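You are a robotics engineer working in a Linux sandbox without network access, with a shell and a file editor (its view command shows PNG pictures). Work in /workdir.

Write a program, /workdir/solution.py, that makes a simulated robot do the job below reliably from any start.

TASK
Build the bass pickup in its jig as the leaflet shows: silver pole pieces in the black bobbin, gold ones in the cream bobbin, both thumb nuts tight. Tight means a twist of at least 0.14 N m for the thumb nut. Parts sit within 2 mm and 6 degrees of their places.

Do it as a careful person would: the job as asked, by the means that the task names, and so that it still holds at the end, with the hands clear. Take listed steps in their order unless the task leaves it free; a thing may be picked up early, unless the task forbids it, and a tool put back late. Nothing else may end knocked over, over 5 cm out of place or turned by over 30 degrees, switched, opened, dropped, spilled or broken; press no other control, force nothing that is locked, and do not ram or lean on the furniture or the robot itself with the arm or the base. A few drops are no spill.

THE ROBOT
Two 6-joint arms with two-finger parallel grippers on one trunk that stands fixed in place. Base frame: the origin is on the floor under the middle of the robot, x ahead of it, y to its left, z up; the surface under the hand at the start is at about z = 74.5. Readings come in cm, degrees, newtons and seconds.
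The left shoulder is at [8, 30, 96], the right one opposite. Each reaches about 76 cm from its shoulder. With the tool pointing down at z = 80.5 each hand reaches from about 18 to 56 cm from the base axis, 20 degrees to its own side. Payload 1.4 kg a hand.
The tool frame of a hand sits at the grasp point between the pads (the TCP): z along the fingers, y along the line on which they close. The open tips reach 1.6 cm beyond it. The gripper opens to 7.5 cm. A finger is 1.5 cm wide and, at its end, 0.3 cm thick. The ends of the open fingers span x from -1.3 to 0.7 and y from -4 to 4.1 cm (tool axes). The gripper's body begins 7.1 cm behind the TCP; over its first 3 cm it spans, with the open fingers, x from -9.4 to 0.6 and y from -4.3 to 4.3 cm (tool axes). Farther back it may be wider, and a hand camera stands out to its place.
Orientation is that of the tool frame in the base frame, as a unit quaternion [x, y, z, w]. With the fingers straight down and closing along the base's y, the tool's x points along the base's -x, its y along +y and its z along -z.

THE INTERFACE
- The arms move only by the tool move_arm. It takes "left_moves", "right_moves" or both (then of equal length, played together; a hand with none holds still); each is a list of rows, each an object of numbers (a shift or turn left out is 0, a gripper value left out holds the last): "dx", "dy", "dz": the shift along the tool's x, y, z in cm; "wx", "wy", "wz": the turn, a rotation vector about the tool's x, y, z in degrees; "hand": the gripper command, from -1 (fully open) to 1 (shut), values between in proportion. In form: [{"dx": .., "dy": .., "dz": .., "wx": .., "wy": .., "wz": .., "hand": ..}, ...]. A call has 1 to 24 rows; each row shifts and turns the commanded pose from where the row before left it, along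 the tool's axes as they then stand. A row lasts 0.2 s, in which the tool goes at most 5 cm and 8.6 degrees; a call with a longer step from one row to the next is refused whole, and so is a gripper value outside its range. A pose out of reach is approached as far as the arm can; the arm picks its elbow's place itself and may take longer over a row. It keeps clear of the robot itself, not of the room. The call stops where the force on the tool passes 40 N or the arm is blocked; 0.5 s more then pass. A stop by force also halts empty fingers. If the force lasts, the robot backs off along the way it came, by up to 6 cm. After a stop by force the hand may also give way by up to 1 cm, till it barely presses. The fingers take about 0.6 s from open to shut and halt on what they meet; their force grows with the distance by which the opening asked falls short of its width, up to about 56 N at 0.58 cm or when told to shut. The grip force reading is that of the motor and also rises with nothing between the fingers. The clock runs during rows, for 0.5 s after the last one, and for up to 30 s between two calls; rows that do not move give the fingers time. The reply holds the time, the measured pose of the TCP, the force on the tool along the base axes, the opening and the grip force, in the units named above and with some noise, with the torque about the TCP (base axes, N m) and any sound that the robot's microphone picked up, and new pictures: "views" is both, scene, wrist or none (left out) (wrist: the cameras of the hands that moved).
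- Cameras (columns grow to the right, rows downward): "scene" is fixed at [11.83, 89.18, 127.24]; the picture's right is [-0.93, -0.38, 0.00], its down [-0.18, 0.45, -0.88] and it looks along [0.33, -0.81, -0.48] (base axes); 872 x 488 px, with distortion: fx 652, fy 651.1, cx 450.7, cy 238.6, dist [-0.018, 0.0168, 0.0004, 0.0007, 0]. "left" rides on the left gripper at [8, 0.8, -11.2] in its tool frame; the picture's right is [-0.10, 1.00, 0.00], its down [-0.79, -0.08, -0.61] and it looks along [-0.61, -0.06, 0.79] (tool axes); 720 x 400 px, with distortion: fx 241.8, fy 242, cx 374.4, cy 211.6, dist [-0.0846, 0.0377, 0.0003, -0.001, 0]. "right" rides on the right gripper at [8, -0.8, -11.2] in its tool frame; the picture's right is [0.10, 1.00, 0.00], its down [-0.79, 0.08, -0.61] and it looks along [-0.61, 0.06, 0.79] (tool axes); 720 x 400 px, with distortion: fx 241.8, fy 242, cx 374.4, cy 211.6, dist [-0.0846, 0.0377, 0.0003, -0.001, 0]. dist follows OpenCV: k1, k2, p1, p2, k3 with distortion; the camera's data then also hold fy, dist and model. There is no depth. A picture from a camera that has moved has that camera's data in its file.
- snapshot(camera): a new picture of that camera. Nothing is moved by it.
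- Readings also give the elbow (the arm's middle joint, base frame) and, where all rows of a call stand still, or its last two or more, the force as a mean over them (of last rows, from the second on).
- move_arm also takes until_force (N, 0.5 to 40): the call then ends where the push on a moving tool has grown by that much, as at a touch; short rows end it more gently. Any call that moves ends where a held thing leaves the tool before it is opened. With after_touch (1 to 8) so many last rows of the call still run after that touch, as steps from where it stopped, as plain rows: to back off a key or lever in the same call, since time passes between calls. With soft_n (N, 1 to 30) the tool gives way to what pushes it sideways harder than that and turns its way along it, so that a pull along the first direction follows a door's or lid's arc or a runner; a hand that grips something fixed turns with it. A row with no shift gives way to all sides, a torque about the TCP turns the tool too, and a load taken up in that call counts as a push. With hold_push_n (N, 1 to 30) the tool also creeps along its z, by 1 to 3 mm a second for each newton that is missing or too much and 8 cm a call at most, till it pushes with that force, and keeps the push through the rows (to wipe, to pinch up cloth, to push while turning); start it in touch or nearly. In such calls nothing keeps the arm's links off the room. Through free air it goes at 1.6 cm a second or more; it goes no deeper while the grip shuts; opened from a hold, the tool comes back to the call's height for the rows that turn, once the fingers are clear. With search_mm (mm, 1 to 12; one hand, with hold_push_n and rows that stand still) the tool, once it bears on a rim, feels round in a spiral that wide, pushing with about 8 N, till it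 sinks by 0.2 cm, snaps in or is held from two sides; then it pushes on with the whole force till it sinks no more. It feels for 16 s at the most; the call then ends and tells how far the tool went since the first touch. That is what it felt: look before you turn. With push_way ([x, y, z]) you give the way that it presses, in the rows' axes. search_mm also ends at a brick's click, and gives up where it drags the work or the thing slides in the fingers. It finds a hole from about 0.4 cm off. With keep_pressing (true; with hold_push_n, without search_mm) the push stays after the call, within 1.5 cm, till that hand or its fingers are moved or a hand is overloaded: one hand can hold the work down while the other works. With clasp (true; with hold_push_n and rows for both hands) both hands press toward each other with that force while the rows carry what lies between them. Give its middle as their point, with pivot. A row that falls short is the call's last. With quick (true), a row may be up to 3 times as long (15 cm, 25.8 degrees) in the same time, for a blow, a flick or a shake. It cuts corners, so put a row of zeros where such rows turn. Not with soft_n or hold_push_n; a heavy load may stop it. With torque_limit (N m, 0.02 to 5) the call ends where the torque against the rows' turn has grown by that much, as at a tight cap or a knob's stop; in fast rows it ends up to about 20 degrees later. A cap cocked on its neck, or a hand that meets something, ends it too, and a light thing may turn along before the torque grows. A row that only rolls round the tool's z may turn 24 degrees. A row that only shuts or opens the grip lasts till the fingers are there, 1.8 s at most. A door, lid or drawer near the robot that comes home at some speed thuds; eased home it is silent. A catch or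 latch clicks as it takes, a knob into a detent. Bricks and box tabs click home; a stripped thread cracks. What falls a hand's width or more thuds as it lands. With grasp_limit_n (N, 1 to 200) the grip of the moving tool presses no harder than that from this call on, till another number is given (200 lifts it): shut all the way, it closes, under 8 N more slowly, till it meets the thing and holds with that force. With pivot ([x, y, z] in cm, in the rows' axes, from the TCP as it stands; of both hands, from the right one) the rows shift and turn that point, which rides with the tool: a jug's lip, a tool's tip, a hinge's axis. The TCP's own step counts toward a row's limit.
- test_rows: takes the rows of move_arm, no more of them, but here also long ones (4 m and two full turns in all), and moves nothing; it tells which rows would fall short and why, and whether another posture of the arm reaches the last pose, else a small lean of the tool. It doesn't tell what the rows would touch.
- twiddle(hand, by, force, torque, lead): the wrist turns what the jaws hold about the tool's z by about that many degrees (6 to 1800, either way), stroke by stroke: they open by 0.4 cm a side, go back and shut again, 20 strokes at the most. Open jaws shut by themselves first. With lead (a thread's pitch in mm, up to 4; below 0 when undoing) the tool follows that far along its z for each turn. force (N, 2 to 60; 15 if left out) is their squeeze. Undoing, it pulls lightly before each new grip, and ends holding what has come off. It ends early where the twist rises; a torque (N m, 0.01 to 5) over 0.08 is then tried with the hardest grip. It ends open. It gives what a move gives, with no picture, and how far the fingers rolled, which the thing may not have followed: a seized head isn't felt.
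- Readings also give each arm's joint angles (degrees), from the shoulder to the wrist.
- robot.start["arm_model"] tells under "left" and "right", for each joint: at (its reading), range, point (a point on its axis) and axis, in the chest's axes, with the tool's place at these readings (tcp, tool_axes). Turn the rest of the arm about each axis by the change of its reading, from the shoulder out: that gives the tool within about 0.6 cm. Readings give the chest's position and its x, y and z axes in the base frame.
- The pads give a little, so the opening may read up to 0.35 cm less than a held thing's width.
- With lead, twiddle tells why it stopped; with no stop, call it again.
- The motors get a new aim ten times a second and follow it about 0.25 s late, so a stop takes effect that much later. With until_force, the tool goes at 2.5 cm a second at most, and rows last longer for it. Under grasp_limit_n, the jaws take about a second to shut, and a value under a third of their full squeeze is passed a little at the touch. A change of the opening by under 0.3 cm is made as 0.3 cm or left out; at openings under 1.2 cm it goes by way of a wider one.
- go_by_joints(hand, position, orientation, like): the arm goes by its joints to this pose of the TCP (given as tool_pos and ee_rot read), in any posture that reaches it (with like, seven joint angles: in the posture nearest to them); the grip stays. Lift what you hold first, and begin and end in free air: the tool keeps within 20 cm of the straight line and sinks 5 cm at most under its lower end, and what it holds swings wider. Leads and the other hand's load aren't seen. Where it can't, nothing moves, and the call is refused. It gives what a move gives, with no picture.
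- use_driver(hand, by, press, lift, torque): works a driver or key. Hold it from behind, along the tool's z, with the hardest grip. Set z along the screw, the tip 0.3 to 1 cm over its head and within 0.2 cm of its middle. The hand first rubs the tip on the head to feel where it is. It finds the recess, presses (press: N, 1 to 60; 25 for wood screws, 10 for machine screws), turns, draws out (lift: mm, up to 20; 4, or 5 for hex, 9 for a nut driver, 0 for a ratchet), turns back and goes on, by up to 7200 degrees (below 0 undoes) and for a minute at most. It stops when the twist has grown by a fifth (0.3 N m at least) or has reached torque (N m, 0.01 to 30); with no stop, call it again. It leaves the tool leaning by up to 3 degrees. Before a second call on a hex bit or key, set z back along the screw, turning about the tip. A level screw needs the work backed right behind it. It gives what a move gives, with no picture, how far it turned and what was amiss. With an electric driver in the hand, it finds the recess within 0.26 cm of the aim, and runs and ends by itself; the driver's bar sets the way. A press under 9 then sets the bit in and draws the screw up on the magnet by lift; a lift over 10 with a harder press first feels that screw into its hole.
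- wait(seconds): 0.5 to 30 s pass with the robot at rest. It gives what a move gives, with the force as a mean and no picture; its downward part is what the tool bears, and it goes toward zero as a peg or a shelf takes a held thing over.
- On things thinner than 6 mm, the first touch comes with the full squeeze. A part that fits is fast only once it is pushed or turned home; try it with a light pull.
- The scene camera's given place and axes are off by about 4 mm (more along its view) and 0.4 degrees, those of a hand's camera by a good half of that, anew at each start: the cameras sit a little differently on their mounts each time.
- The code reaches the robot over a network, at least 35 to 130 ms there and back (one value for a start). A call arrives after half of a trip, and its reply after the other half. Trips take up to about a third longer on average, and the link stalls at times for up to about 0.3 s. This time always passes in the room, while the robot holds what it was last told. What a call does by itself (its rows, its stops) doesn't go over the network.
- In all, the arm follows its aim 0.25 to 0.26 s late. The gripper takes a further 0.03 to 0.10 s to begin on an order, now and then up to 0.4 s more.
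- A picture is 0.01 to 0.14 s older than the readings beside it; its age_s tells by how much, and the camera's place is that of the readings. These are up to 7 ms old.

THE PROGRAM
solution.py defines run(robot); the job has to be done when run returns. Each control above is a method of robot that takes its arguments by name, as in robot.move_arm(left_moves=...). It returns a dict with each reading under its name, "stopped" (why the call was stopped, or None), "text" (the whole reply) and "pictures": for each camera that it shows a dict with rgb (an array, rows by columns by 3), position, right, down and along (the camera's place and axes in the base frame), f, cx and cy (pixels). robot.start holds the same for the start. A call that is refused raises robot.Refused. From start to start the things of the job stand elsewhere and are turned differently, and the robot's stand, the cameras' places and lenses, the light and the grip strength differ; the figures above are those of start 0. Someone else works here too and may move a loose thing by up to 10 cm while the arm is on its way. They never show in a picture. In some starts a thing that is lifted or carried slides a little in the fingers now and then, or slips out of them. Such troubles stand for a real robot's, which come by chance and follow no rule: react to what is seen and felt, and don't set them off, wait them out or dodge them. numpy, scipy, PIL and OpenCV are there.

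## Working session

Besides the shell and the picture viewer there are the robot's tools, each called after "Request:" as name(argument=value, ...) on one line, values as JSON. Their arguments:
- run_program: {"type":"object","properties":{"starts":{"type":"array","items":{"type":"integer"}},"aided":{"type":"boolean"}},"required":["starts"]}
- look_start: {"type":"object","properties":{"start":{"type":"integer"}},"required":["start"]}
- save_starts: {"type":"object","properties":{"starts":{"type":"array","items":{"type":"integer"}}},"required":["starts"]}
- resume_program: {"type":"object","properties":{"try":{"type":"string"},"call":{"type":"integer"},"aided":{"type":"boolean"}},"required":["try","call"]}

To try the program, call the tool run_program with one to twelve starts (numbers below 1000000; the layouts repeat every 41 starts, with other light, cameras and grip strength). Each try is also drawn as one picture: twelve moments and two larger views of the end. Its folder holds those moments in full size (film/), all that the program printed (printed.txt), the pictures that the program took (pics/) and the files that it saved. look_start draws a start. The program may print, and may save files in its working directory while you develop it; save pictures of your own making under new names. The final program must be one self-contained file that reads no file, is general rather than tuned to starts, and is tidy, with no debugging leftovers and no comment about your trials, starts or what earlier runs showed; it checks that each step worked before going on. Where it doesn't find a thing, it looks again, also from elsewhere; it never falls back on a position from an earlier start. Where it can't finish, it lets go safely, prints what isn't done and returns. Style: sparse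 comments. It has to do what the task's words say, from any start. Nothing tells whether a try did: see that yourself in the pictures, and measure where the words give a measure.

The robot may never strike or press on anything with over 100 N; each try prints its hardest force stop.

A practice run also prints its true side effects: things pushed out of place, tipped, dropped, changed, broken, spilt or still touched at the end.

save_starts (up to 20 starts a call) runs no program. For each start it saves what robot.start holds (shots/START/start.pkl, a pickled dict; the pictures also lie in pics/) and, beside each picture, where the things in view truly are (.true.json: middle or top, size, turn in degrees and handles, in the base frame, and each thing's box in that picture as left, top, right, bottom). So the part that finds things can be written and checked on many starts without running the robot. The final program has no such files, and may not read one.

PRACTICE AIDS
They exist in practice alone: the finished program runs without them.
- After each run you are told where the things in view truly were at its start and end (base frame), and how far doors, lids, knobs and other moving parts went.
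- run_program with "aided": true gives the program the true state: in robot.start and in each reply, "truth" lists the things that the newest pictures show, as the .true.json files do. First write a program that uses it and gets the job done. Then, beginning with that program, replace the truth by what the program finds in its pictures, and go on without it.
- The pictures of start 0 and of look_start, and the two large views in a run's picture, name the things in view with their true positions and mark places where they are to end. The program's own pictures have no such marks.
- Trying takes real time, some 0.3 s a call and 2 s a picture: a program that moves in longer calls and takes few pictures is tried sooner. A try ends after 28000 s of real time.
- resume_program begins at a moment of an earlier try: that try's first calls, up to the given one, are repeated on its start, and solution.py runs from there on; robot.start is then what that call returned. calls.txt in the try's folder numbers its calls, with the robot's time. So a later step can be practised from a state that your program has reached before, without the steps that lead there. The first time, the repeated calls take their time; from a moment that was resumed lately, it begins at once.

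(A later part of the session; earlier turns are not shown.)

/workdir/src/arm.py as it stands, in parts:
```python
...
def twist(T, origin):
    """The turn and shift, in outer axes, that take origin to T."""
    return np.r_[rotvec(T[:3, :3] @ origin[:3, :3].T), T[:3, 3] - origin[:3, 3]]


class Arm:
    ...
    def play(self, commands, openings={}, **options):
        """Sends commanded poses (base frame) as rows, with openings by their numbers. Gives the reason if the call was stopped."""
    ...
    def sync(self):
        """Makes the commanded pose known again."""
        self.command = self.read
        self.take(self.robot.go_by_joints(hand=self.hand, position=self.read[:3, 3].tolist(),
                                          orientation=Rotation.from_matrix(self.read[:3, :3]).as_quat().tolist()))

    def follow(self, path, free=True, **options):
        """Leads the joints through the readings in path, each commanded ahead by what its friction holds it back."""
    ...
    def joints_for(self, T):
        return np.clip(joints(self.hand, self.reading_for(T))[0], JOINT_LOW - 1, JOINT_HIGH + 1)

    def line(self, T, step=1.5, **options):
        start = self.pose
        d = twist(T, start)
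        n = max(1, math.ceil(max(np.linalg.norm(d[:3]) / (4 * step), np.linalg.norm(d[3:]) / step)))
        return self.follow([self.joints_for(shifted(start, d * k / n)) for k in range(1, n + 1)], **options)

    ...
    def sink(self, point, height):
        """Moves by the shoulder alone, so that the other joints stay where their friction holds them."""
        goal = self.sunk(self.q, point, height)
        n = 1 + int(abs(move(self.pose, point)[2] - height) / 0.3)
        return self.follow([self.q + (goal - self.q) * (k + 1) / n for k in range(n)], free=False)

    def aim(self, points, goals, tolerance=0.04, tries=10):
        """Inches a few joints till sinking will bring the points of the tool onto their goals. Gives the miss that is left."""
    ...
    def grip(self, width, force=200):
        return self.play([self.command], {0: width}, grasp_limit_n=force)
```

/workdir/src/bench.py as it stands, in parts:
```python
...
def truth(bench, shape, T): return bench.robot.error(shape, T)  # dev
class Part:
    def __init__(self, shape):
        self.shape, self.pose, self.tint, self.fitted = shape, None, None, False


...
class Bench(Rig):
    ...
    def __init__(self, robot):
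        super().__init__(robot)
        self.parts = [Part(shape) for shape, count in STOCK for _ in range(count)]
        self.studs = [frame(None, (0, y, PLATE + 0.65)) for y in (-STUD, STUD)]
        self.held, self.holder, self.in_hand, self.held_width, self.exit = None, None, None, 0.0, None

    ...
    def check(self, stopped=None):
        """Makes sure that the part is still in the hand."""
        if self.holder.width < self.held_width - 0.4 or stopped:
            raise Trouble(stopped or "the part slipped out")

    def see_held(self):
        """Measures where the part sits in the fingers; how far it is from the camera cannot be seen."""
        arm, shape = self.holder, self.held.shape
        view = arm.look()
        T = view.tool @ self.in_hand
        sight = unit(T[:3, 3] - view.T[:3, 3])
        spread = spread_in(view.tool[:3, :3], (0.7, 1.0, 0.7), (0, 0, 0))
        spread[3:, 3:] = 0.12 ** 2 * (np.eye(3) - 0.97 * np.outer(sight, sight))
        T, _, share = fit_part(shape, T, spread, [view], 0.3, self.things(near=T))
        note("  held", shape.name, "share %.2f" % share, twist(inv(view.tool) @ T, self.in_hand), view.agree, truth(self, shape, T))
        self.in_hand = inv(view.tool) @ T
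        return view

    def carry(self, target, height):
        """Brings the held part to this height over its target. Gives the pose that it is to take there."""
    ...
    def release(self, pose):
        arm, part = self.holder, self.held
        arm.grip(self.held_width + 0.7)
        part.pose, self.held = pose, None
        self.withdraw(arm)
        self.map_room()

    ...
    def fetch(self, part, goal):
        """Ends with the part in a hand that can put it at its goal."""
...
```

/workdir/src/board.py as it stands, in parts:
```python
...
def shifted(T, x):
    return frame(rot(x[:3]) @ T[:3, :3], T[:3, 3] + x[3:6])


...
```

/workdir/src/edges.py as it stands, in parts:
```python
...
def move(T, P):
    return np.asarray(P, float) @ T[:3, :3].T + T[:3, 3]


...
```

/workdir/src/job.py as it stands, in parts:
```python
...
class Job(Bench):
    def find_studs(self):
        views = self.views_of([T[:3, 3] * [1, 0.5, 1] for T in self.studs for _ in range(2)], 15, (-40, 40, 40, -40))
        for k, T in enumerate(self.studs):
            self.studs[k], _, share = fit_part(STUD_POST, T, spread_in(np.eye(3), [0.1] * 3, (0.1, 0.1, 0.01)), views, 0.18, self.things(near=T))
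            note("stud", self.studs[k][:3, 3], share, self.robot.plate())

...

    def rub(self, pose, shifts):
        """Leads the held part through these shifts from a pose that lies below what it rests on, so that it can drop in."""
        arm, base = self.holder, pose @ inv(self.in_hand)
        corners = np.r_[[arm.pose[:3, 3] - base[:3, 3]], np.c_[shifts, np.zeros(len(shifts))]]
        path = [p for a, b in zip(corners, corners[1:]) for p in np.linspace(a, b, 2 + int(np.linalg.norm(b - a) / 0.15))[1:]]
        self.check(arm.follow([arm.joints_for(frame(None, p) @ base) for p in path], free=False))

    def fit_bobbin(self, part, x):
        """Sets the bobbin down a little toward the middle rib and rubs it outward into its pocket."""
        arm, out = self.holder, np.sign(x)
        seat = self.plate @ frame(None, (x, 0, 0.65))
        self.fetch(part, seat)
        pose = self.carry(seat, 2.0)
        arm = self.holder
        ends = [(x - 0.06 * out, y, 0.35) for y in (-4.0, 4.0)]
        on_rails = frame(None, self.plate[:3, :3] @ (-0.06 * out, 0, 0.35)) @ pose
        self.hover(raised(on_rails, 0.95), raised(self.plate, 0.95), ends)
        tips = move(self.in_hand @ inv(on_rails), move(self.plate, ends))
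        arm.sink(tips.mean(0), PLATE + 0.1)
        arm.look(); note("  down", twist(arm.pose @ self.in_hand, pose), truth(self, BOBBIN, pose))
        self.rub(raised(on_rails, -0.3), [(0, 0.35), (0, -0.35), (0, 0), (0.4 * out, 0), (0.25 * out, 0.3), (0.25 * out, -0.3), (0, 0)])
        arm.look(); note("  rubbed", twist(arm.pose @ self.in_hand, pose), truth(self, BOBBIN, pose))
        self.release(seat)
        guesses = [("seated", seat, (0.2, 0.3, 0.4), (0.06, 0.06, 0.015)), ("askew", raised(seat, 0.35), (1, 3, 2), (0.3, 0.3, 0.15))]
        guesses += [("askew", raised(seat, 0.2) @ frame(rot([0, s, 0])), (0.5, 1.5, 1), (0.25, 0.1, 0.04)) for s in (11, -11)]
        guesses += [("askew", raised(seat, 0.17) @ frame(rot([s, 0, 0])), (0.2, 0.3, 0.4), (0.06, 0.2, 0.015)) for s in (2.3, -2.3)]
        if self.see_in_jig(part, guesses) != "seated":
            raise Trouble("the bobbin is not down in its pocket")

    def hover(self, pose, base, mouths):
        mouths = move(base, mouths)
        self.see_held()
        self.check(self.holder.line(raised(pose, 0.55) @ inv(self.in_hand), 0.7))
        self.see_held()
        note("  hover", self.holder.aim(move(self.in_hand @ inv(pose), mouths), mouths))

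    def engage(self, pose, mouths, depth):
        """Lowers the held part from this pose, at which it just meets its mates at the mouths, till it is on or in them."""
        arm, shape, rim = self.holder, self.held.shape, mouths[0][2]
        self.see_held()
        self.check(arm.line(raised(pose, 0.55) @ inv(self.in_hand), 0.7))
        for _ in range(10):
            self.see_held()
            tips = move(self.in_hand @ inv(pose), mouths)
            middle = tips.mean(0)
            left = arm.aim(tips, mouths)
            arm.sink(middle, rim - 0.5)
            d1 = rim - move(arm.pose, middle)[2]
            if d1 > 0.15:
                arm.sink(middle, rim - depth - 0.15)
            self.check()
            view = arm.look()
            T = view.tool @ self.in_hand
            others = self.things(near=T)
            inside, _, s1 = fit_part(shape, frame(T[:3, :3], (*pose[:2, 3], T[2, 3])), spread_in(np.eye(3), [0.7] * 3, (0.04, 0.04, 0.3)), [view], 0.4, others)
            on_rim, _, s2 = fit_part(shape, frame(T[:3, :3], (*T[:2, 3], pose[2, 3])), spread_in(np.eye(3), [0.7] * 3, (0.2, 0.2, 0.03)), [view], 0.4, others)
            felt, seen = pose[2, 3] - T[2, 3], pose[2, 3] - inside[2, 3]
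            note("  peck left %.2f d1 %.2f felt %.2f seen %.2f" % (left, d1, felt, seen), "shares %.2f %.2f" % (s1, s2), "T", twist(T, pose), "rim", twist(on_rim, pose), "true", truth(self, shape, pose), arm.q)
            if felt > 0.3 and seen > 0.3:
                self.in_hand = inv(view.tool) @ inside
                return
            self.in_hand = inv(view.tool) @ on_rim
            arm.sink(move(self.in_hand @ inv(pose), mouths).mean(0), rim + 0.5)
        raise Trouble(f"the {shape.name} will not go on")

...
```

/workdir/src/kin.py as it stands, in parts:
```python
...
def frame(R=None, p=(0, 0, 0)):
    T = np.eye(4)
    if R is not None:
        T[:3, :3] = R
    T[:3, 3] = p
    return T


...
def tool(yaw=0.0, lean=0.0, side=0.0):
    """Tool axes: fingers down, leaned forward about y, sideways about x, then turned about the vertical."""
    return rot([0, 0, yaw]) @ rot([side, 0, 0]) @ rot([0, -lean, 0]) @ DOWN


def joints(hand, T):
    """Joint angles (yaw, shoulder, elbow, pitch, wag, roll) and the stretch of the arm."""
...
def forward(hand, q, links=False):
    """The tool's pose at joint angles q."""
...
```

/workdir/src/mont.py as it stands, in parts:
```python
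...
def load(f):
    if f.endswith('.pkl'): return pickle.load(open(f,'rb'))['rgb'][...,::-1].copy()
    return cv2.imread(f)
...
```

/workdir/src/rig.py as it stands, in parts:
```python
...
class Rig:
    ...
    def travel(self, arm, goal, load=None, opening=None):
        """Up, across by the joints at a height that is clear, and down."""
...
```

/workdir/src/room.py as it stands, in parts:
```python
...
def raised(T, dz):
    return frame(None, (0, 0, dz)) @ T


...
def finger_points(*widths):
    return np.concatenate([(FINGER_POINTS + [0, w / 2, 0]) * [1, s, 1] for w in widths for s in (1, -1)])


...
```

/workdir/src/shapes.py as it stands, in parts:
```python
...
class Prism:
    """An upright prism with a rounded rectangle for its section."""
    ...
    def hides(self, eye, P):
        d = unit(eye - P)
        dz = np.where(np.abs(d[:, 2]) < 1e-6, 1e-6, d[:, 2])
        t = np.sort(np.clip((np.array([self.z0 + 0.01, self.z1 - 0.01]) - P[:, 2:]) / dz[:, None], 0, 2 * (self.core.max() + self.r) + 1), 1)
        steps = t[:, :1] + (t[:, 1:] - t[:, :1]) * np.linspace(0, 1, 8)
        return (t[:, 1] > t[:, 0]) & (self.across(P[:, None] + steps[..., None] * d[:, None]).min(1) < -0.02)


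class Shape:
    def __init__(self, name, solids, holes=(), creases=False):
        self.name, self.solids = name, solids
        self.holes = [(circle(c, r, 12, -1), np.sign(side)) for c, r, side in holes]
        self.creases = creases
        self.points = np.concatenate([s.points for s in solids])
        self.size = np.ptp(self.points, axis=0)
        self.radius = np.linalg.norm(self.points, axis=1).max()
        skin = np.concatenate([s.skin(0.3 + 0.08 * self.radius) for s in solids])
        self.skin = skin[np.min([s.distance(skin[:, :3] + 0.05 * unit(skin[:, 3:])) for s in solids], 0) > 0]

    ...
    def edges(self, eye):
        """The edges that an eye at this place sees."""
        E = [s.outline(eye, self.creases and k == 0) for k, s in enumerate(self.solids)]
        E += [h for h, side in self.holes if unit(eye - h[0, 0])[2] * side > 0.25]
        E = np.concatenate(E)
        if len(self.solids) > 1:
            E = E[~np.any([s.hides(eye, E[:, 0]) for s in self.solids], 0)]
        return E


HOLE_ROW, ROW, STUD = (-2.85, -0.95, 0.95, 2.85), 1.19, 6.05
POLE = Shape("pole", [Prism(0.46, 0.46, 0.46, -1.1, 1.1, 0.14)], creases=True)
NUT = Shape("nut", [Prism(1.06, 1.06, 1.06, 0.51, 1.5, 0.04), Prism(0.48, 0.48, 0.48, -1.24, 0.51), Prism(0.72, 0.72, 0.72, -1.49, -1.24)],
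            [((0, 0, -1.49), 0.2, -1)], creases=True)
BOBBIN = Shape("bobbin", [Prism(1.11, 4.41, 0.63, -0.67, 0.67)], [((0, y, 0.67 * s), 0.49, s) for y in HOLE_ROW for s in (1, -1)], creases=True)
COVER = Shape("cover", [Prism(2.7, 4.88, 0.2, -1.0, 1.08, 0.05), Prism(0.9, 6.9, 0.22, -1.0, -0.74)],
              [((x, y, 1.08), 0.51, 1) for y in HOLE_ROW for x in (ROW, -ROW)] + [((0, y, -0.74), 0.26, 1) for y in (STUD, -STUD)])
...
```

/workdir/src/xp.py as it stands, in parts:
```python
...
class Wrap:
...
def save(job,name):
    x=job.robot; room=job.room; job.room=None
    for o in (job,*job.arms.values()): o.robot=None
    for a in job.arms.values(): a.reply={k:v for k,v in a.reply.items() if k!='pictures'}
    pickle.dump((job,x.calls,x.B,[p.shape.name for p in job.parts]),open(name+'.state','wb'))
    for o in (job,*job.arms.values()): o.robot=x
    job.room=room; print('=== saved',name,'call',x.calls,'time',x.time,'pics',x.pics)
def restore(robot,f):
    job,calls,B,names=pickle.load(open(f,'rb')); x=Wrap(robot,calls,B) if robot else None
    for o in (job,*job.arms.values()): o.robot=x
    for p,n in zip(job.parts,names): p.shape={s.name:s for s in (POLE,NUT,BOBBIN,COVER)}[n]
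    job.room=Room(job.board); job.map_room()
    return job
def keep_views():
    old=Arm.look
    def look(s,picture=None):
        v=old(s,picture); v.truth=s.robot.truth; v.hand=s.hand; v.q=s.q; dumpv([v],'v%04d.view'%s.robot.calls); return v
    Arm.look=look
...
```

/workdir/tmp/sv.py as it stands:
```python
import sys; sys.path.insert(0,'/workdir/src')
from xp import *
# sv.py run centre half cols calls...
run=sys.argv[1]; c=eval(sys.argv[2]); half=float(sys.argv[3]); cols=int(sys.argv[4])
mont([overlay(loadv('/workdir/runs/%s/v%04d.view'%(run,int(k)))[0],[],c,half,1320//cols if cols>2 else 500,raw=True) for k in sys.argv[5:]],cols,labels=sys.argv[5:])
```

```bash
cd /workdir; python3 - <<'EOF'
p='/workdir/src/shapes.py'; s=open(p).read()
s=s.replace('''    def __init__(self, name, solids, holes=(), creases=False):
        self.name, self.solids = name, solids
''','''    def __init__(self, name, solids, holes=(), creases=False, details=None):
        self.name, self.solids, self.details = name, solids, details or solids
''')
s=s.replace("for k, s in enumerate(self.solids)]\n        E +=","for k, s in enumerate(self.details)]\n        E +=")
s=s.replace('''        if len(self.solids) > 1:
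            E = E[~np.any([s.hides(eye, E[:, 0]) for s in self.solids], 0)]''','''        if len(self.details) > 1:
            E = E[~np.any([s.hides(eye, E[:, 0]) for s in self.details], 0)]''')
a=s.index('BOBBIN = Shape'); b=s.index('COVER = Shape')
s=s[:a]+'''BOBBIN = Shape("bobbin", [Prism(1.1, 4.41, 0.6, -0.65, 0.65)], [((0, y, 0.64 * s), 0.48, s) for y in HOLE_ROW for s in (1, -1)],
               details=[Prism(1.1, 4.41, 0.6, 0.47, 0.64), Prism(1.1, 4.41, 0.6, -0.64, -0.47), Prism(1.02, 4.33, 0.7, -0.47, 0.47)])
'''+s[b:]
open(p,'w').write(s)
p='/workdir/src/bench.py'; s=open(p).read()
s=s.replace("(0.7, 1.0, 0.7), (0, 0, 0))","(0.7, 1.0 if shape in (POLE, NUT) else 3.0, 0.7), (0, 0, 0))")
open(p,'w').write(s)
p='/workdir/src/job.py'; s=open(p).read()
a=s.index('        arm, out = self.holder, np.sign(x)'); b=s.index('        self.release(seat)')
s=s[:a]+'''        seat = self.plate @ frame(None, (x, 0, 0.65))
        self.fetch(part, seat)
        pose = self.carry(frame(None, (0.2, 0, 0)) @ seat, 2.0)
        pose[:3, 3] = seat[:3, 3]
        arm = self.holder
        ends = move(seat, [(0, y, -0.27) for y in (-4.0, 4.0)])
        for k in range(6):
          self.see_held()
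          arm.line(frame(None, (0.22, 0, 0.9)) @ pose @ inv(self.in_hand), 0.7)
          self.see_held()
          tips = move(self.in_hand @ inv(raised(pose, 0.38)), ends)
          left = arm.aim(tips, ends)
          arm.sink(tips.mean(0), PLATE + 0.0)
          arm.look(); note("  down %.2f" % left, twist(arm.pose @ self.in_hand, pose), truth(self, BOBBIN, pose))
          if k < 5: arm.sink(tips.mean(0), PLATE + 1.0)
'''+s[b:]
open(p,'w').write(s)
EOF
cat > solution.py <<'EOF'
import sys
sys.path.insert(0,'/workdir/src')
from xp import *
def run(robot):
    j=restore(robot,'/workdir/runs/028_start0/stock.state'); keep_views()
    black,cream=sorted((p for p in j.parts if p.shape is BOBBIN),key=lambda p:p.tint)
    j.find_studs()
    for p,x in ((black,-ROW),(cream,ROW)):
     for k in range(2):
      try:
        j.fit_bobbin(p,x); save(j,'b%d'%(x>0)); break
      except Exception: traceback.print_exc(file=sys.stdout)
    sys.stdout=j.robot.out
EOF
```

```text
(no output)
```

Request:
resume_program(try="028_start0", call=60, aided=true)

```text
start 0: the program ran to its end; ended at 430 s after 386 calls; force stops 0; side effects: none; picture: runs/035_start0/film.png
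truly, at the start (base frame, cm): wound bobbin middle [38.6, 30.0, 76.0], turned 79.0 degrees; pole piece middle [47.1, 21.5, 76.5], turned -180.0 degrees; pole piece middle [35.7, -21.8, 75.6], turned 71.0 degrees; pole piece middle [48.8, 47.9, 75.6], turned 6.0 degrees; pole piece middle [37.8, 20.1, 76.5], turned 158.0 degrees; wound bobbin middle [57.3, 14.7, 76.0], turned 99.0 degrees; pole piece middle [28.6, -11.8, 75.6], turned -88.0 degrees; pole piece middle [30.2, 2.8, 75.6], turned -21.0 degrees; pole piece middle [42.8, 3.8, 76.5], turned 109.0 degrees; pole piece middle [29.2, 14.9, 75.6], turned -11.0 degrees; bass pickup cover middle [60.7, -8.7, 76.4], turned -115.0 degrees; thumb nut middle [48.6, -15.4, 76.4], turned -23.0 degrees; thumb nut middle [46.4, -0.1, 76.5], turned 63.0 degrees; pickup baseplate middle [49.5, 10.0, 78.2], turned -90.0 degrees; pickup kit board middle [49.5, 10.0, 76.1], turned -90.0 degrees; yellow band t-shirt middle [51.2, 60.8, 78.0], its own corners (two of the hem, then the upper outer ends) [[55.4, 63.4, 74.6], [51.5, 59.7, 74.6], [39.9, 63.5, 74.6], [48.2, 64.4, 74.6]], the middle of its top edge [48.1, 62.9, 80.3], 16% lying open
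truly, at the end (base frame, cm): wound bobbin middle [48.3, 9.9, 78.3], turned 90.0 degrees; pole piece middle [47.1, 21.5, 76.5], turned -180.0 degrees; pole piece middle [35.7, -21.8, 75.6], turned 71.0 degrees; pole piece middle [48.8, 47.9, 75.6], turned 6.0 degrees; pole piece middle [37.8, 20.1, 76.5], turned 158.0 degrees; wound bobbin middle [50.9, 9.7, 78.7], turned 90.0 degrees; pole piece middle [28.6, -11.8, 75.6], turned -88.0 degrees; pole piece middle [30.2, 2.8, 75.6], turned -21.0 degrees; pole piece middle [42.8, 3.8, 76.5], turned 109.0 degrees; pole piece middle [29.2, 14.9, 75.6], turned -11.0 degrees; bass pickup cover middle [60.7, -8.7, 76.4], turned -115.0 degrees; thumb nut middle [48.6, -15.4, 76.4], turned -23.0 degrees; thumb nut middle [46.6, -0.1, 76.4], turned 27.0 degrees; pickup baseplate middle [49.5, 10.0, 78.2], turned -90.0 degrees; pickup kit board middle [49.5, 10.0, 76.1], turned -90.0 degrees; pickup leaflet middle [78.0, 10.0, 87.8], turned -90.0 degrees
```

```bash
cd /workdir; ./lg 035 | grep -v "refit\|  off\|held"
```

```text
stud [ 0.01 -6.11  2.95] 0.5223696562043636 [(array([0. , 0. , 2.8]), -90.0)]
stud [0.01 6.1  2.95] 0.38840672259595926 [(array([0. , 0. , 2.8]), -90.0)]
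route bobbin [-10.9   20.     0.63] left cost 0.2 direct 0.2 to [-1.18 -0.01  2.95] [0. 0. 1.] G [  0. -25.   0.] [-0.39  0.    2.01]
  closed 4.62 4.7
  in hand [ 0.41 -0.03  1.95] [-0.42  0.   -0.91]
carry cost [0.04]
  down 0.01 [ 0.36  1.17 -0.07  0.02 -0.01  0.3 ] TRUE[-0.02  0.01  0.25] t2 y0 #90
  down 0.17 [ 0.26  0.94 -0.13 -0.14  0.02  0.4 ] TRUE[-0.12  0.01  0.35] t2 y0 #117
  down 0.01 [ 0.32  0.67 -0.03 -0.    0.03  0.38] TRUE[-0.02  0.01  0.35] t1 y0 #132
  down 0.03 [ 0.34  0.22 -0.05 -0.02  0.02  0.36] TRUE[-0.02  0.01  0.35] t1 y0 #139
  down 0.03 [ 0.73  0.63 -0.16 -0.01 -0.03  0.11] TRUE[-0.02  0.01  0.05] t2 y0 #155
  down 0.07 [ 0.57  1.07 -0.16  0.01 -0.05  0.2 ] TRUE[-0.02 -0.09  0.15] t2 y0 #182
  in jig seated [-1.24 -0.01  2.95] [-0.02  0.04 -0.02] seated 0.54 askew 0.54 askew 0.39 askew 0.25 askew 0.41 askew 0.40 TRUE[ 0.04  0.01 -0.05] t0 y0 #188
=== saved b0 call 188 time 216.5 pics 28
route bobbin [7.81 4.69 0.63] left cost 0.2 direct 0.2 to [ 1.2  -0.01  2.95] [0. 0. 1.] G [  0. -30.   0.] [-0.47  0.    1.96]
  closed 4.62 4.7
  in hand [ 0.59 -0.04  1.94] [-0.5   0.   -0.87]
carry cost [0.11]
  down 0.07 [ 0.64  1.02 -0.02 -0.02  0.02  0.34] TRUE[-0.1   0.01  0.35] t2 y0 #213
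  down 0.03 [ 0.59  0.4  -0.05 -0.   -0.01  0.3 ] TRUE[0.   0.01 0.35] t2 y0 #220
  down 0.02 [ 0.65  0.78 -0.11  0.1  -0.09  0.48] TRUE[ 0.1  -0.09  0.45] t2 y0 #241
  down 0.07 [ 0.64  1.17  0.01 -0.   -0.12  0.49] TRUE[ 0.   -0.09  0.45] t2 y0 #261
  down 0.10 [ 0.86  1.49  0.1  -0.02 -0.    0.36] TRUE[0.   0.01 0.35] t2 y0 #279
  down 0.04 [ 0.77  1.42  0.09  0.26 -0.18  0.51] TRUE[ 0.2  -0.19  0.45] t2 y0 #301
  in jig askew [ 1.47 -0.18  3.35] [-0.25  0.72  0.56] seated 0.14 askew 0.64 askew 0.45 askew 0.15 askew 0.24 askew 0.17 TRUE[ 0.03 -0.02 -0.05] t0 y1 #307
Traceback (most recent call last):
  File "solution.py", line 11, in run
    j.fit_bobbin(p,x); save(j,'b%d'%(x>0)); break
    ~~~~~~~~~~~~^^^^^
  File "/workdir/src/job.py", line 67, in fit_bobbin
    raise Trouble("the bobbin is not down in its pocket")
rig.Trouble: the bobbin is not down in its pocket
route bobbin [ 1.47 -0.18  3.35] left cost 0.2 direct 0.2 to [ 1.2  -0.01  2.95] [0. 0. 1.] G [  0. -30.   0.] [-0.47  0.    1.96]
  closed 4.62 4.7
  in hand [ 0.73 -0.02  1.86] [-0.51 -0.   -0.86]
carry cost [0.11]
  down 0.06 [ 0.64  0.84 -0.04  0.18 -0.16  0.47] TRUE[ 0.2  -0.19  0.45] t1 y0 #343
  down 0.12 [ 0.68  1.43  0.03  0.04 -0.12  0.49] TRUE[ 0.1  -0.09  0.45] t1 y0 #361
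  down 0.12 [ 0.6   1.75 -0.01 -0.01 -0.12  0.51] TRUE[ 0.   -0.09  0.45] t2 y0 #379
  down 0.12 [ 0.46  1.46  0.08  0.07 -0.18  0.5 ] TRUE[ 0.1  -0.19  0.45] t2 y0 #401
  down 0.15 [ 0.46  1.21  0.23  0.15 -0.22  0.48] TRUE[ 0.2  -0.19  0.45] t1 y0 #421
  down 0.10 [ 0.66  1.23 -0.18  0.05 -0.12  0.5 ] TRUE[ 0.1  -0.09  0.45] t1 y0 #440
  in jig askew [ 1.44 -0.23  3.35] [-0.17  0.57 -0.14] seated 0.14 askew 0.65 askew 0.47 askew 0.39 askew 0.23 askew 0.34 TRUE[-0.04 -0.07 -0.05] t0 y0 #446
Traceback (most recent call last):
  File "solution.py", line 11, in run
    j.fit_bobbin(p,x); save(j,'b%d'%(x>0)); break
    ~~~~~~~~~~~~^^^^^
  File "/workdir/src/job.py", line 67, in fit_bobbin
    raise Trouble("the bobbin is not down in its pocket")
rig.Trouble: the bobbin is not down in its pocket
```

```bash
cd /workdir; python3 - <<'EOF'
p='/workdir/src/job.py'; s=open(p).read()
a=s.index('    def rub('); b=s.index('        self.release(seat)')
s=s[:a]+'''    def guide(self, pose, shifts, **options):
        """Leads the hand slowly through the places where the part that it has, shifted from this pose, would be."""
        arm, base = self.holder, pose @ inv(self.in_hand)
        corners = np.r_[[arm.pose[:3, 3] - base[:3, 3]], shifts]
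        path = [p for a, b in zip(corners, corners[1:]) for p in np.linspace(a, b, 2 + int(np.linalg.norm(b - a) / 0.15))[1:]]
        self.check(arm.follow([arm.joints_for(frame(None, p) @ base) for p in path], free=False, **options))

    def fit_bobbin(self, part, x):
        """Lays the bobbin on the rails beside its pocket and draws it in with the fingers loose in its holes."""
        seat = self.plate @ frame(None, (x, 0, 0.65))
        self.fetch(part, seat)
        short = np.array([-0.4, 0.4, 0.0])
        pose = frame(None, -short) @ self.carry(frame(None, short) @ seat, 2.0)
        arm = self.holder
        for height in (1.1, 0.5):
            self.see_held()
            self.check(arm.line(frame(None, short + (0, 0, height)) @ pose @ inv(self.in_hand), 0.5))
        self.see_held()
        self.guide(pose, [(0.35, 0.4, 0.42)])
        arm.look(); note("  laid", twist(arm.pose @ self.in_hand, pose), truth(self, BOBBIN, pose))
        arm.grip(self.held_width + 0.45)
        self.guide(pose, [(0.2, 0.4, 0.25), (-0.55, 0.4, 0.2)])
        arm.look(); note("  drawn", twist(arm.pose @ self.in_hand, pose), truth(self, BOBBIN, pose))
        self.guide(pose, [(-0.1, 0.3, 0.15), (-0.1, -0.55, 0.15)])
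        arm.look(); note("  drawn", twist(arm.pose @ self.in_hand, pose), truth(self, BOBBIN, pose))
        self.guide(pose, [(0, 0, 0.3)])
'''+s[b:]
a=s.index('    def hover('); b=s.index('    def engage(')
s=s[:a]+s[b:]
s=s.replace("arm.grip(self.held_width + 0.7)","arm.grip(self.held_width + 0.7)")
open(p,'w').write(s)
EOF
cat > solution.py <<'EOF'
import sys
sys.path.insert(0,'/workdir/src')
from xp import *
def run(robot):
    j=restore(robot,'/workdir/runs/028_start0/stock.state'); keep_views()
    black,cream=sorted((p for p in j.parts if p.shape is BOBBIN),key=lambda p:p.tint)
    j.find_studs()
    for p,x in ((cream,ROW),(black,-ROW)):
     for k in range(5):
      try:
        j.fit_bobbin(p,x); save(j,'b%d_%d'%(x<0,k))
      except Exception as e: print('EXC',e)
    sys.stdout=j.robot.out
EOF
```

```text
(no output)
```

Request:
resume_program(try="028_start0", call=60, aided=true)

```text
start 0: the program ran to its end; ended at 412 s after 301 calls; force stops 0; side effects: none; picture: runs/036_start0/film.png
truly, at the start (base frame, cm): wound bobbin middle [38.6, 30.0, 76.0], turned 79.0 degrees; pole piece middle [47.1, 21.5, 76.5], turned -180.0 degrees; pole piece middle [35.7, -21.8, 75.6], turned 71.0 degrees; pole piece middle [48.8, 47.9, 75.6], turned 6.0 degrees; pole piece middle [37.8, 20.1, 76.5], turned 158.0 degrees; wound bobbin middle [57.3, 14.7, 76.0], turned 99.0 degrees; pole piece middle [28.6, -11.8, 75.6], turned -88.0 degrees; pole piece middle [30.2, 2.8, 75.6], turned -21.0 degrees; pole piece middle [42.8, 3.8, 76.5], turned 109.0 degrees; pole piece middle [29.2, 14.9, 75.6], turned -11.0 degrees; bass pickup cover middle [60.7, -8.7, 76.4], turned -115.0 degrees; thumb nut middle [48.6, -15.4, 76.4],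 turned -23.0 degrees; thumb nut middle [46.4, -0.1, 76.5], turned 63.0 degrees; pickup baseplate middle [49.5, 10.0, 78.2], turned -90.0 degrees; pickup kit board middle [49.5, 10.0, 76.1], turned -90.0 degrees; yellow band t-shirt middle [51.2, 60.8, 78.0], its own corners (two of the hem, then the upper outer ends) [[55.4, 63.4, 74.6], [51.5, 59.7, 74.6], [39.9, 63.5, 74.6], [48.2, 64.4, 74.6]], the middle of its top edge [48.1, 62.9, 80.3], 16% lying open
truly, at the end (base frame, cm): wound bobbin middle [48.0, 9.9, 78.6], turned 90.0 degrees; pole piece middle [47.1, 21.5, 76.5], turned -180.0 degrees; pole piece middle [35.7, -21.8, 75.6], turned 71.0 degrees; pole piece middle [48.8, 47.9, 75.6], turned 6.0 degrees; pole piece middle [37.8, 20.1, 76.5], turned 158.0 degrees; wound bobbin middle [50.6, 9.9, 78.3], turned 90.0 degrees; pole piece middle [28.6, -11.8, 75.6], turned -88.0 degrees; pole piece middle [30.2, 2.8, 75.6], turned -21.0 degrees; pole piece middle [42.8, 3.8, 76.5], turned 109.0 degrees; pole piece middle [29.2, 14.9, 75.6], turned -11.0 degrees; bass pickup cover middle [60.7, -8.7, 76.4], turned -115.0 degrees; thumb nut middle [48.6, -15.4, 76.4], turned -23.0 degrees; thumb nut middle [46.6, -0.1, 76.4], turned 27.0 degrees; pickup baseplate middle [49.5, 9.9, 78.2], turned -90.0 degrees; pickup kit board middle [49.5, 10.0, 76.1], turned -90.0 degrees; pickup leaflet middle [78.0, 10.0, 87.8], turned -90.0 degrees
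```

```bash
cd /workdir; ./lg 036 "laid|drawn|in jig|EXC|saved|!!"
```

```text
  laid [ 0.14  0.29 -0.12  0.07  0.25  0.38] TRUE[0.01 0.22 0.35] t1 y0 #89
  drawn [-0.11 -0.45 -0.04 -0.16  0.37  0.26] TRUE[0.01 0.32 0.25] t3 y0 #92
  drawn [ 0.5   0.12  0.38 -0.13 -0.17  0.12] TRUE[ 0.01  0.02 -0.05] t0 y0 #94
  in jig seated [ 1.18 -0.02  2.95] [-0.05  0.07 -0.08] seated 0.78 askew 0.77 askew 0.58 askew 0.49 askew 0.39 askew 0.42 TRUE[ 0.02 -0.08 -0.05] t0 y0 #101
=== saved b0_0 call 101 time 144.2 pics 18
  laid [ 0.16  0.57 -0.01  0.01  0.32  0.41] TRUE[0.01 0.32 0.35] t1 y0 #118
  drawn [-0.04 -0.69  0.11 -0.1   0.44  0.37] TRUE[-0.09  0.42  0.25] t3 y0 #121
  drawn [ 0.56 -0.33  0.1  -0.02 -0.26  0.22] TRUE[ 0.01 -0.08 -0.05] t0 y0 #123
  in jig seated [ 1.16 -0.05  2.95] [-0.05  0.07 -0.16] seated 0.77 askew 0.78 askew 0.58 askew 0.38 askew 0.37 askew 0.40 TRUE[-0.06 -0.05 -0.05] t0 y0 #130
=== saved b0_1 call 130 time 174.0 pics 30
  laid [ 0.15  0.53  0.06 -0.02  0.3   0.41] TRUE[0.01 0.32 0.35] t1 y0 #147
  drawn [ 0.05 -0.64  0.12 -0.19  0.51  0.54] TRUE[-0.19  0.42  0.35] t0 y-1 #150
  drawn [ 0.45 -0.57  0.16  0.09 -0.22  0.38] TRUE[0.01 0.02 0.15] t3 y0 #152
  in jig seated [ 1.14 -0.03  2.95] [-0.05  0.05 -0.12] seated 0.77 askew 0.78 askew 0.58 askew 0.39 askew 0.42 askew 0.42 TRUE[-0.04 -0.07 -0.05] t0 y0 #159
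=== saved b0_2 call 159 time 203.6 pics 42
  laid [ 0.2   0.6  -0.28 -0.    0.23  0.4 ] TRUE[0.01 0.22 0.35] t1 y0 #176
  drawn [-0.23 -0.6  -0.13 -0.1   0.3   0.35] TRUE[-0.09  0.32  0.25] t3 y0 #179
  drawn [ 0.51 -0.55  0.36 -0.06 -0.2   0.23] TRUE[ 0.01 -0.08 -0.05] t0 y0 #181
  in jig seated [ 1.15 -0.02  2.95] [-0.04  0.04 -0.13] seated 0.77 askew 0.77 askew 0.58 askew 0.36 askew 0.41 askew 0.41 TRUE[-0.05 -0.08 -0.05] t0 y0 #188
=== saved b0_3 call 188 time 233.8 pics 54
  laid [-0.05 -0.01 -0.19 -0.01  0.27  0.39] TRUE[0.01 0.22 0.35] t0 y0 #205
  drawn [-0.34 -0.91  0.13 -0.06  0.41  0.34] TRUE[-0.09  0.32  0.25] t3 y0 #208
  drawn [ 0.1  -0.48  0.4  -0.01 -0.21  0.21] TRUE[ 0.01 -0.08 -0.05] t0 y0 #210
  in jig seated [ 1.15 -0.04  2.95] [-0.04  0.06 -0.19] seated 0.76 askew 0.77 askew 0.58 askew 0.36 askew 0.39 askew 0.40 TRUE[-0.05 -0.06 -0.05] t0 y0 #217
=== saved b0_4 call 217 time 264.4 pics 66
  laid [ 0.08  0.36 -0.23  0.01  0.29  0.39] TRUE[-0.01  0.31  0.35] t1 y0 #238
  drawn [-0.4  -0.86  0.18 -0.01  0.37  0.35] TRUE[-0.01  0.31  0.25] t3 y0 #241
  drawn [ 0.49 -0.17  0.31 -0.09 -0.26  0.13] TRUE[-0.01 -0.09 -0.05] t0 y0 #243
  in jig seated [-1.21 -0.03  2.95] [-0.02 -0.02 -0.08] seated 0.41 askew 0.43 askew 0.32 askew 0.36 askew 0.38 askew 0.39 TRUE[ 0.01 -0.07 -0.05] t0 y0 #250
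=== saved b1_0 call 250 time 300.2 pics 80
  laid [-0.1   0.1  -0.19 -0.04  0.28  0.39] TRUE[-0.01  0.31  0.35] t1 y0 #267
  drawn [-0.45 -0.91 -0.04 -0.03  0.33  0.39] TRUE[-0.01  0.31  0.25] t3 y0 #270
  drawn [ 0.2  -0.82  0.45  0.02 -0.2   0.29] TRUE[-0.01  0.01  0.15] t3 y0 #272
  in jig seated [-1.22 -0.03  2.95] [-0.03 -0.01 -0.1 ] seated 0.40 askew 0.41 askew 0.35 askew 0.36 askew 0.32 askew 0.36 TRUE[ 0.02 -0.07 -0.05] t0 y0 #279
=== saved b1_1 call 279 time 329.4 pics 92
  laid [ 0.06  0.49 -0.36 -0.14  0.28  0.36] TRUE[-0.21  0.21  0.35] t1 y0 #296
  drawn [-0.42 -0.49  0.15 -0.31  0.37  0.37] TRUE[-0.31  0.31  0.35] t0 y0 #299
  drawn [ 0.44 -0.41  0.13 -0.12 -0.24  0.25] TRUE[-0.31 -0.09  0.25] t12 y-1 #301
  in jig askew [-1.42 -0.05  3.15] [ 0.04 11.71 -0.74] seated 0.20 askew 0.34 askew 0.60 askew 0.28 askew 0.30 askew 0.33 TRUE[-0.08 -0.05  0.05] t12 y-1 #308
EXC the bobbin is not down in its pocket
  laid [-0.03 -0.03 -0.24 -0.19  0.2   0.38] TRUE[-0.21  0.21  0.35] t1 y0 #325
  drawn [-0.4  -0.73  0.25 -0.27  0.44  0.45] TRUE[-0.31  0.31  0.35] t0 y0 #328
  drawn [ 0.3  -0.59  0.43 -0.12 -0.2   0.33] TRUE[-0.31 -0.09  0.25] t10 y0 #330
  in jig askew [-1.48 -0.    3.14] [-0.   10.52 -0.41] seated 0.30 askew 0.35 askew 0.44 askew 0.34 askew 0.26 askew 0.28 TRUE[-0.12  0.    0.06] t13 y0 #337
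EXC the bobbin is not down in its pocket
EXC the fingers missed the bobbin
```

```bash
cd /workdir; ./lg 036 | tail -22
```

```text
  in jig askew [-1.48 -0.    3.14] [-0.   10.52 -0.41] seated 0.30 askew 0.35 askew 0.44 askew 0.34 askew 0.26 askew 0.28 TRUE[-0.12  0.    0.06] t13 y0 #337
EXC the bobbin is not down in its pocket
route bobbin [-1.48 -0.    3.14] left cost 0.1 direct 0.1 to [-1.19 -0.01  2.95] [0. 0. 1.] G [  0. -30.   0.] [-0.47  0.    1.96]
  refit bobbin share 0.60 [-0.11  0.43 -0.06  0.   -0.03  0.  ] [412] TRUE[-0.12  0.03  0.06] t13 y0 #339
  off [-0.31  0.7  -0.48  0.03 -0.27 -1.98] [-26.33  42.2   79.78  41.48   9.29  23.8 ]
  refit bobbin share 0.63 [-0.04  0.47 -0.06 -0.   -0.    0.  ] [377] TRUE[-0.12  0.04  0.06] t13 y0 #341
  off [ 0.14  1.25 -0.26 -0.07  0.07 -0.48] [-26.55  43.81  80.8   38.7    8.88  23.8 ]
  refit bobbin share 0.64 [-0.05  0.33 -0.08 -0.01  0.02  0.  ] [379] TRUE[-0.11  0.02  0.06] t13 y0 #343
  off [-0.01  0.49  0.01  0.34  0.05 -0.02] [-26.37  44.2   80.99  39.09   8.41  23.6 ]
  refit bobbin share 0.68 [-0.04  0.28 -0.08 -0.01 -0.02  0.  ] [381] TRUE[-0.1   0.03  0.05] t13 y0 #345
  off [0.08 0.47 0.09 0.44 0.08 0.01] [-26.25  44.27  80.9   39.32   8.12  23.59]
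  refit bobbin share 0.68 [-0.03  0.22  0.02 -0.01 -0.02  0.  ] [372] TRUE[-0.09  0.05  0.05] t13 y0 #347
  off [-0.06 -0.09 -0.04  0.53 -0.08  0.25] [-26.11  44.87  80.38  40.     7.9   23.5 ]
  refit bobbin share 0.68 [-0.    0.13  0.03  0.01  0.01 -0.  ] [376] TRUE[-0.1   0.04  0.05] t13 y0 #349
  off [-0.18 -0.17 -0.1   0.5  -0.15  0.3 ] [-26.    45.11  80.    40.39   8.    23.5 ]
  refit bobbin share 0.68 [-0.04  0.16  0.   -0.01  0.01  0.  ] [382] TRUE[-0.09  0.03  0.05] t13 y0 #351
  off [-0.21 -0.25 -0.06  0.53 -0.13  0.27] [-25.97  45.22  79.69  40.78   7.81  23.5 ]
  refit bobbin share 0.68 [ 0.01  0.12 -0.01 -0.   -0.   -0.  ] [385] TRUE[-0.09  0.03  0.05] t13 y0 #353
  off [ 0.05 -0.25 -0.03  0.55 -0.08  0.28] [-25.93  45.3   79.67  40.77   7.49  23.5 ]
  closed 0.0 4.7
found bobbin [-2.24 -0.1   3.39] [1.   0.   0.01] 0.4440433
EXC the fingers missed the bobbin
```

```bash
cd /workdir; python3 tmp/sv.py 036_start0 "(-1,0,3.5)" 6 3 339 341 343 345 349 353; sed -n 340,356p runs/036_start0/calls.txt | tr '\n' ';'
```

```text
340 393.3 s move_arm;341 393.4 s snapshot;342 394.3 s move_arm;343 394.4 s snapshot;344 395.3 s move_arm;345 395.4 s snapshot;346 396.2 s move_arm;347 396.3 s snapshot;348 397.2 s move_arm;349 397.3 s snapshot;350 398.2 s move_arm;351 398.3 s snapshot;352 399.2 s move_arm;353 399.3 s snapshot;354 400.2 s move_arm;355 404.0 s move_arm;356 405.2 s move_arm;
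```

View /workdir/tmp/m.png

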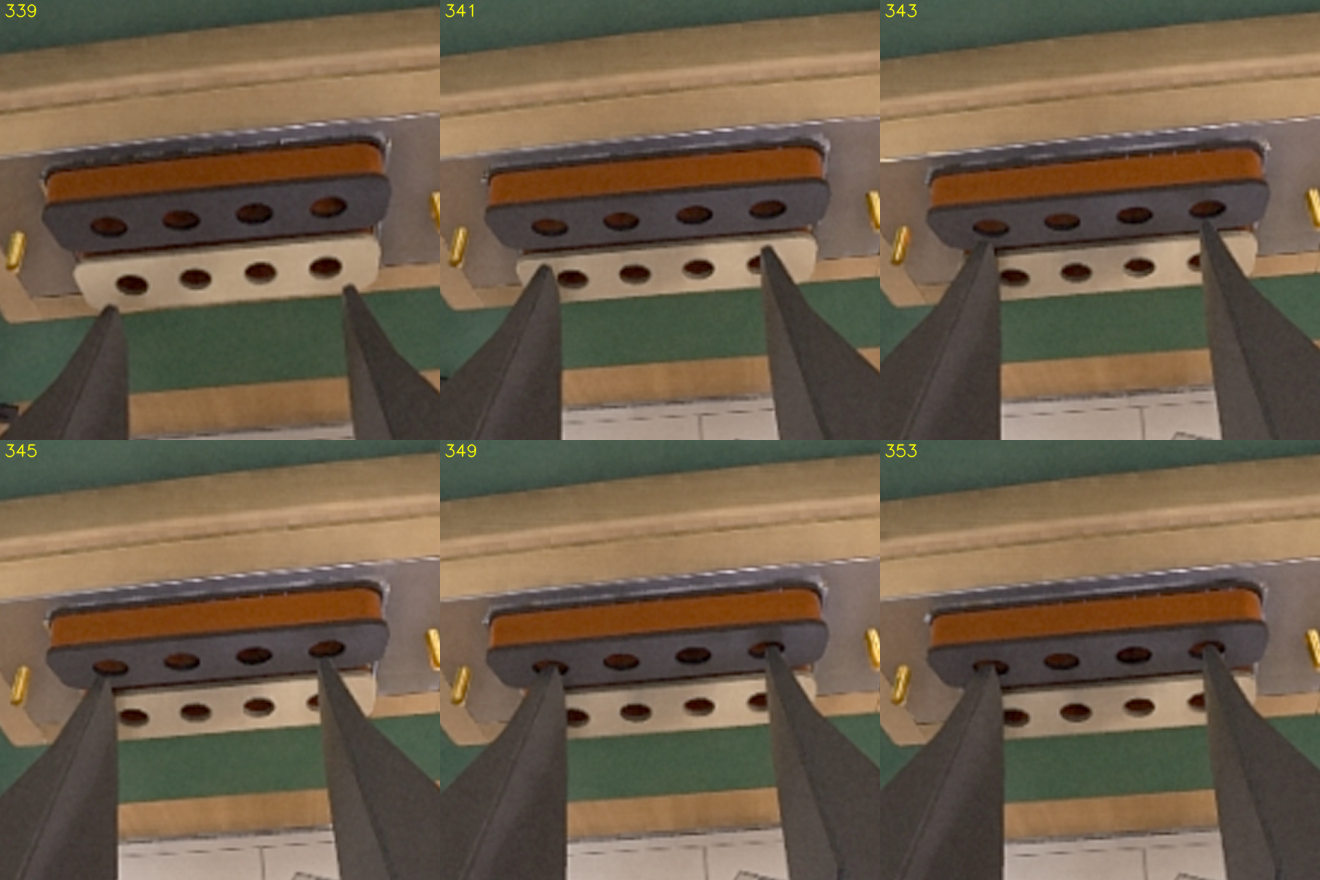

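```bash
cd /workdir; cat > tmp/a.py <<'EOF'
import sys; sys.path.insert(0,'/workdir/src')
from xp import *
for n in 'b0_0 b0_1 b0_2 b0_3 b0_4 b1_0 b1_1'.split():
    j=pickle.load(open('runs/036_start0/%s.state'%n,'rb'))[0]; a=j.arms['left']
    print(n,a.lag,joints('left',a.command)[0]-a.q)
EOF
python3 tmp/a.py; ./lg 036 "  off" | awk '{print}' | cut -c1-60 | sed -n '1,40p' | paste - - - | cut -c1-190
```

```text
b0_0 [0.15 0.95 0.3  0.41 0.53 0.32] [-0.19 -1.2   0.31 -0.3   0.74  0.34]
b0_1 [0.16 1.04 0.36 0.42 0.51 0.36] [-0.07 -0.96 -0.12  0.05  0.57  0.22]
b0_2 [0.18 1.06 0.38 0.41 0.53 0.4 ] [-0.02 -0.96 -0.39  0.22  0.57  0.26]
b0_3 [0.19 1.08 0.44 0.39 0.54 0.42] [-0.1  -0.83 -0.63  0.18  0.5   0.23]
b0_4 [0.21 1.02 0.39 0.31 0.52 0.43] [-0.01 -0.72 -0.58  0.27  0.44  0.22]
b1_0 [0.21 0.91 0.36 0.45 0.52 0.44] [ 0.29 -0.89 -0.24 -0.2   0.5   0.45]
b1_1 [0.19 1.01 0.43 0.62 0.49 0.42] [ 0.24  1.41 -1.64  1.09  0.47  0.05]
  off [ 0.39  0.78  0.37 -0.01  0.55 -2.31] [-19.78  50.92  	  off [-0.1  -0.79 -0.14  0.33  0.07  0.53] [-19.38  53.58  	  off [ 0.13 -0.12 -0.16 -0.1   0.19  0.15] [-19.34  53.4   
  off [ 0.17  0.46 -0.07 -0.3   0.15 -0.37] [-19.36  53.71  	  off [ 0.1   0.21 -0.04 -0.18  0.11 -0.22] [-19.38  53.68  	  off [-0.25 -0.4  -0.49 -0.02 -0.1  -1.88] [-26.99  39.41  
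  off [ 0.25  0.   -0.32 -0.12  0.09 -0.25] [-27.11  40.81  	  off [ 0.18 -0.37 -0.13  0.01  0.04  0.03] [-27.12  41.89  	  off [-0.36 -0.39 -0.2   0.04  0.04 -1.93] [-27.19  39.41  
  off [ 0.09 -0.15 -0.21 -0.05  0.13 -0.11] [-27.1   40.97  	  off [ 0.07 -0.13 -0.    0.01  0.06  0.07] [-26.97  41.85  	  off [-0.28 -0.14 -0.19  0.04  0.02 -1.89] [-27.28  39.28  
  off [ 0.21 -0.15 -0.25  0.08  0.13  0.04] [-27.13  40.91  	  off [ 0.17 -0.12  0.02  0.01  0.11  0.06] [-27.07  41.88  	  off [-0.32 -0.12 -0.08  0.06 -0.15 -1.81] [-27.1   39.17  
  off [ 0.03  0.   -0.1   0.02  0.09  0.05] [-27.31  40.95  	  off [ 0.13 -0.01 -0.25  0.06  0.06  0.02] [-27.24  41.67  	  off [ 0.1   0.11  0.26 -0.05  0.29 -2.1 ] [  0.26  13.66 1
  off [ 0.01 -0.41 -0.3   0.3   0.12  0.3 ] [  0.5   17.67 1	  off [ 0.2  -0.68 -0.    0.35  0.03  0.21] [  0.91  17.5  1	  off [ 0.08  0.26 -0.04 -0.05  0.   -0.13] [  0.65  17.05 1
  off [ 0.09 -0.2  -0.08  0.07  0.01  0.03] [  0.59  19.2  1	  off [-0.02 -0.55 -1.    0.15 -0.14 -1.85] [-28.37  34.89  	  off [ 0.14 -0.25  0.41 -0.08  0.01 -0.15] [-28.42  36.69  
  off [ 0.19  0.01 -0.29  0.06 -0.07  0.04] [-28.57  37.42  	  off [ 0.27 -0.77 -1.08  0.05 -0.13 -1.93] [-28.23  35.07  	  off [ 0.03 -0.12  0.07  0.19  0.    0.17] [-28.64  36.53  
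  off [ 0.17 -0.06  0.58  0.06  0.05 -0.02] [-28.42  37.55  	  off [-0.14  0.21 -0.13  0.15 -0.13 -1.77] [-26.28  43.35  	  off [ 0.39  0.27 -0.09  0.03  0.09 -0.08] [-26.31  44.97  
  off [ 0.21 -0.04 -0.08  0.13  0.08 -0.1 ] [-26.48  45.41  	  off [-0.31  0.7  -0.48  0.03 -0.27 -1.98] [-26.33  42.2   	  off [ 0.14  1.25 -0.26 -0.07  0.07 -0.48] [-26.55  43.81  
  off [-0.01  0.49  0.01  0.34  0.05 -0.02] [-26.37  44.2   	  off [0.08 0.47 0.09 0.44 0.08 0.01] [-26.25  44.27  80.9  	  off [-0.06 -0.09 -0.04  0.53 -0.08  0.25] [-26.11  44.87  
  off [-0.18 -0.17 -0.1   0.5  -0.15  0.3 ] [-26.    45.11  	  off [-0.21 -0.25 -0.06  0.53 -0.13  0.27] [-25.97  45.22  	  off [ 0.05 -0.25 -0.03  0.55 -0.08  0.28] [-25.93  45.3   
```

```bash
cd /workdir; cat > solution.py <<'EOF'
import sys
sys.path.insert(0,'/workdir/src')
from xp import *
def run(robot):
    j=restore(robot,'/workdir/runs/028_start0/stock.state')
    arm=j.use('left')
    T=frame(tool(-20,25),(-1,24,4.0))
    j.travel(arm,T,opening=0); arm.look(); arm.sync()
    def probe(tag):
        C=arm.command; r=[]
        for s in (1,-1):
            q=joints('left',C)[0]
            arm.play([forward('left',q+np.array([2,-3,3*s,3*s,2*s,2*s])*[s,1 if s>0 else -.6,1,1,1,1]),C,C]); r.append(q-arm.q)
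        print(tag,(r[0]+r[1])/2)
    probe('start'); probe('again')
    C0=arm.command
    for depth in (0.5,1.0,1.5,2.0,2.6):
        low=finger_points(0); h=move(arm.pose,low)[:,2].min()
        z=arm.read[2,3]-h
        C=C0.copy(); C[2,3]=z-depth
        arm.play([shifted(C0,twist(C,C0)*k/6) for k in range(1,7)])
        print(depth,arm.reply['left_ft_force'],arm.read[2,3]-C[2,3],[l for l in arm.reply['text'].split('\n') if not l.startswith(('left_','right_','chest','time'))])
        arm.play([C0]); probe('after %.1f'%depth)
    for w,f in ((5,200),(0,12),(4,200),(0,200)):
        arm.play([frame(None,(0,0,1))@C0,C0]); arm.grip(w,f); probe('grip %d %d'%(w,f))
    sys.stdout=j.robot.out
EOF
```

```text
(no output)
```

Request:
resume_program(try="028_start0", call=60, aided=true)

```text
start 0: the program ran to its end; ended at 155 s after 43 calls; force stops 0; side effects: none; picture: runs/037_start0/film.png
truly, at the start (base frame, cm): wound bobbin middle [38.6, 30.0, 76.0], turned 79.0 degrees; pole piece middle [47.1, 21.5, 76.5], turned -180.0 degrees; pole piece middle [35.7, -21.8, 75.6], turned 71.0 degrees; pole piece middle [48.8, 47.9, 75.6], turned 6.0 degrees; pole piece middle [37.8, 20.1, 76.5], turned 158.0 degrees; wound bobbin middle [57.3, 14.7, 76.0], turned 99.0 degrees; pole piece middle [28.6, -11.8, 75.6], turned -88.0 degrees; pole piece middle [30.2, 2.8, 75.6], turned -21.0 degrees; pole piece middle [42.8, 3.8, 76.5], turned 109.0 degrees; pole piece middle [29.2, 14.9, 75.6], turned -11.0 degrees; bass pickup cover middle [60.7, -8.7, 76.4], turned -115.0 degrees; thumb nut middle [48.6, -15.4, 76.4], turned -23.0 degrees; thumb nut middle [46.4, -0.1, 76.5], turned 63.0 degrees; pickup baseplate middle [49.5, 10.0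, 78.2], turned -90.0 degrees; pickup kit board middle [49.5, 10.0, 76.1], turned -90.0 degrees; yellow band t-shirt middle [51.2, 60.8, 78.0], its own corners (two of the hem, then the upper outer ends) [[55.4, 63.4, 74.6], [51.5, 59.7, 74.6], [39.9, 63.5, 74.6], [48.2, 64.4, 74.6]], the middle of its top edge [48.1, 62.9, 80.3], 16% lying open
truly, at the end (base frame, cm): wound bobbin middle [38.6, 30.0, 76.0], turned 79.0 degrees; pole piece middle [47.1, 21.5, 76.5], turned -180.0 degrees; pole piece middle [35.7, -21.8, 75.6], turned 71.0 degrees; pole piece middle [48.8, 47.9, 75.6], turned 6.0 degrees; pole piece middle [37.8, 20.1, 76.5], turned 158.0 degrees; wound bobbin middle [57.3, 14.7, 76.0], turned 99.0 degrees; pole piece middle [28.6, -11.8, 75.6], turned -88.0 degrees; pole piece middle [30.2, 2.8, 75.6], turned -21.0 degrees; pole piece middle [42.8, 3.8, 76.5], turned 109.0 degrees; pole piece middle [29.2, 14.9, 75.6], turned -11.0 degrees; bass pickup cover middle [60.7, -8.7, 76.4], turned -115.0 degrees; thumb nut middle [48.6, -15.4, 76.4], turned -23.0 degrees; thumb nut middle [46.6, 0.0, 76.4], turned 31.0 degrees; pickup baseplate middle [49.5, 10.0, 78.2], turned -90.0 degrees; pickup kit board middle [49.5, 10.0, 76.1], turned -90.0 degrees; yellow band t-shirt middle [51.2, 60.8, 78.0], its own corners (two of the hem, then the upper outer ends) [[55.4, 63.4, 74.6], [51.5, 59.7, 74.6], [39.9, 63.5, 74.6], [48.2, 64.4, 74.6]], the middle of its top edge [48.1, 62.9, 80.3], 16% lying open
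```

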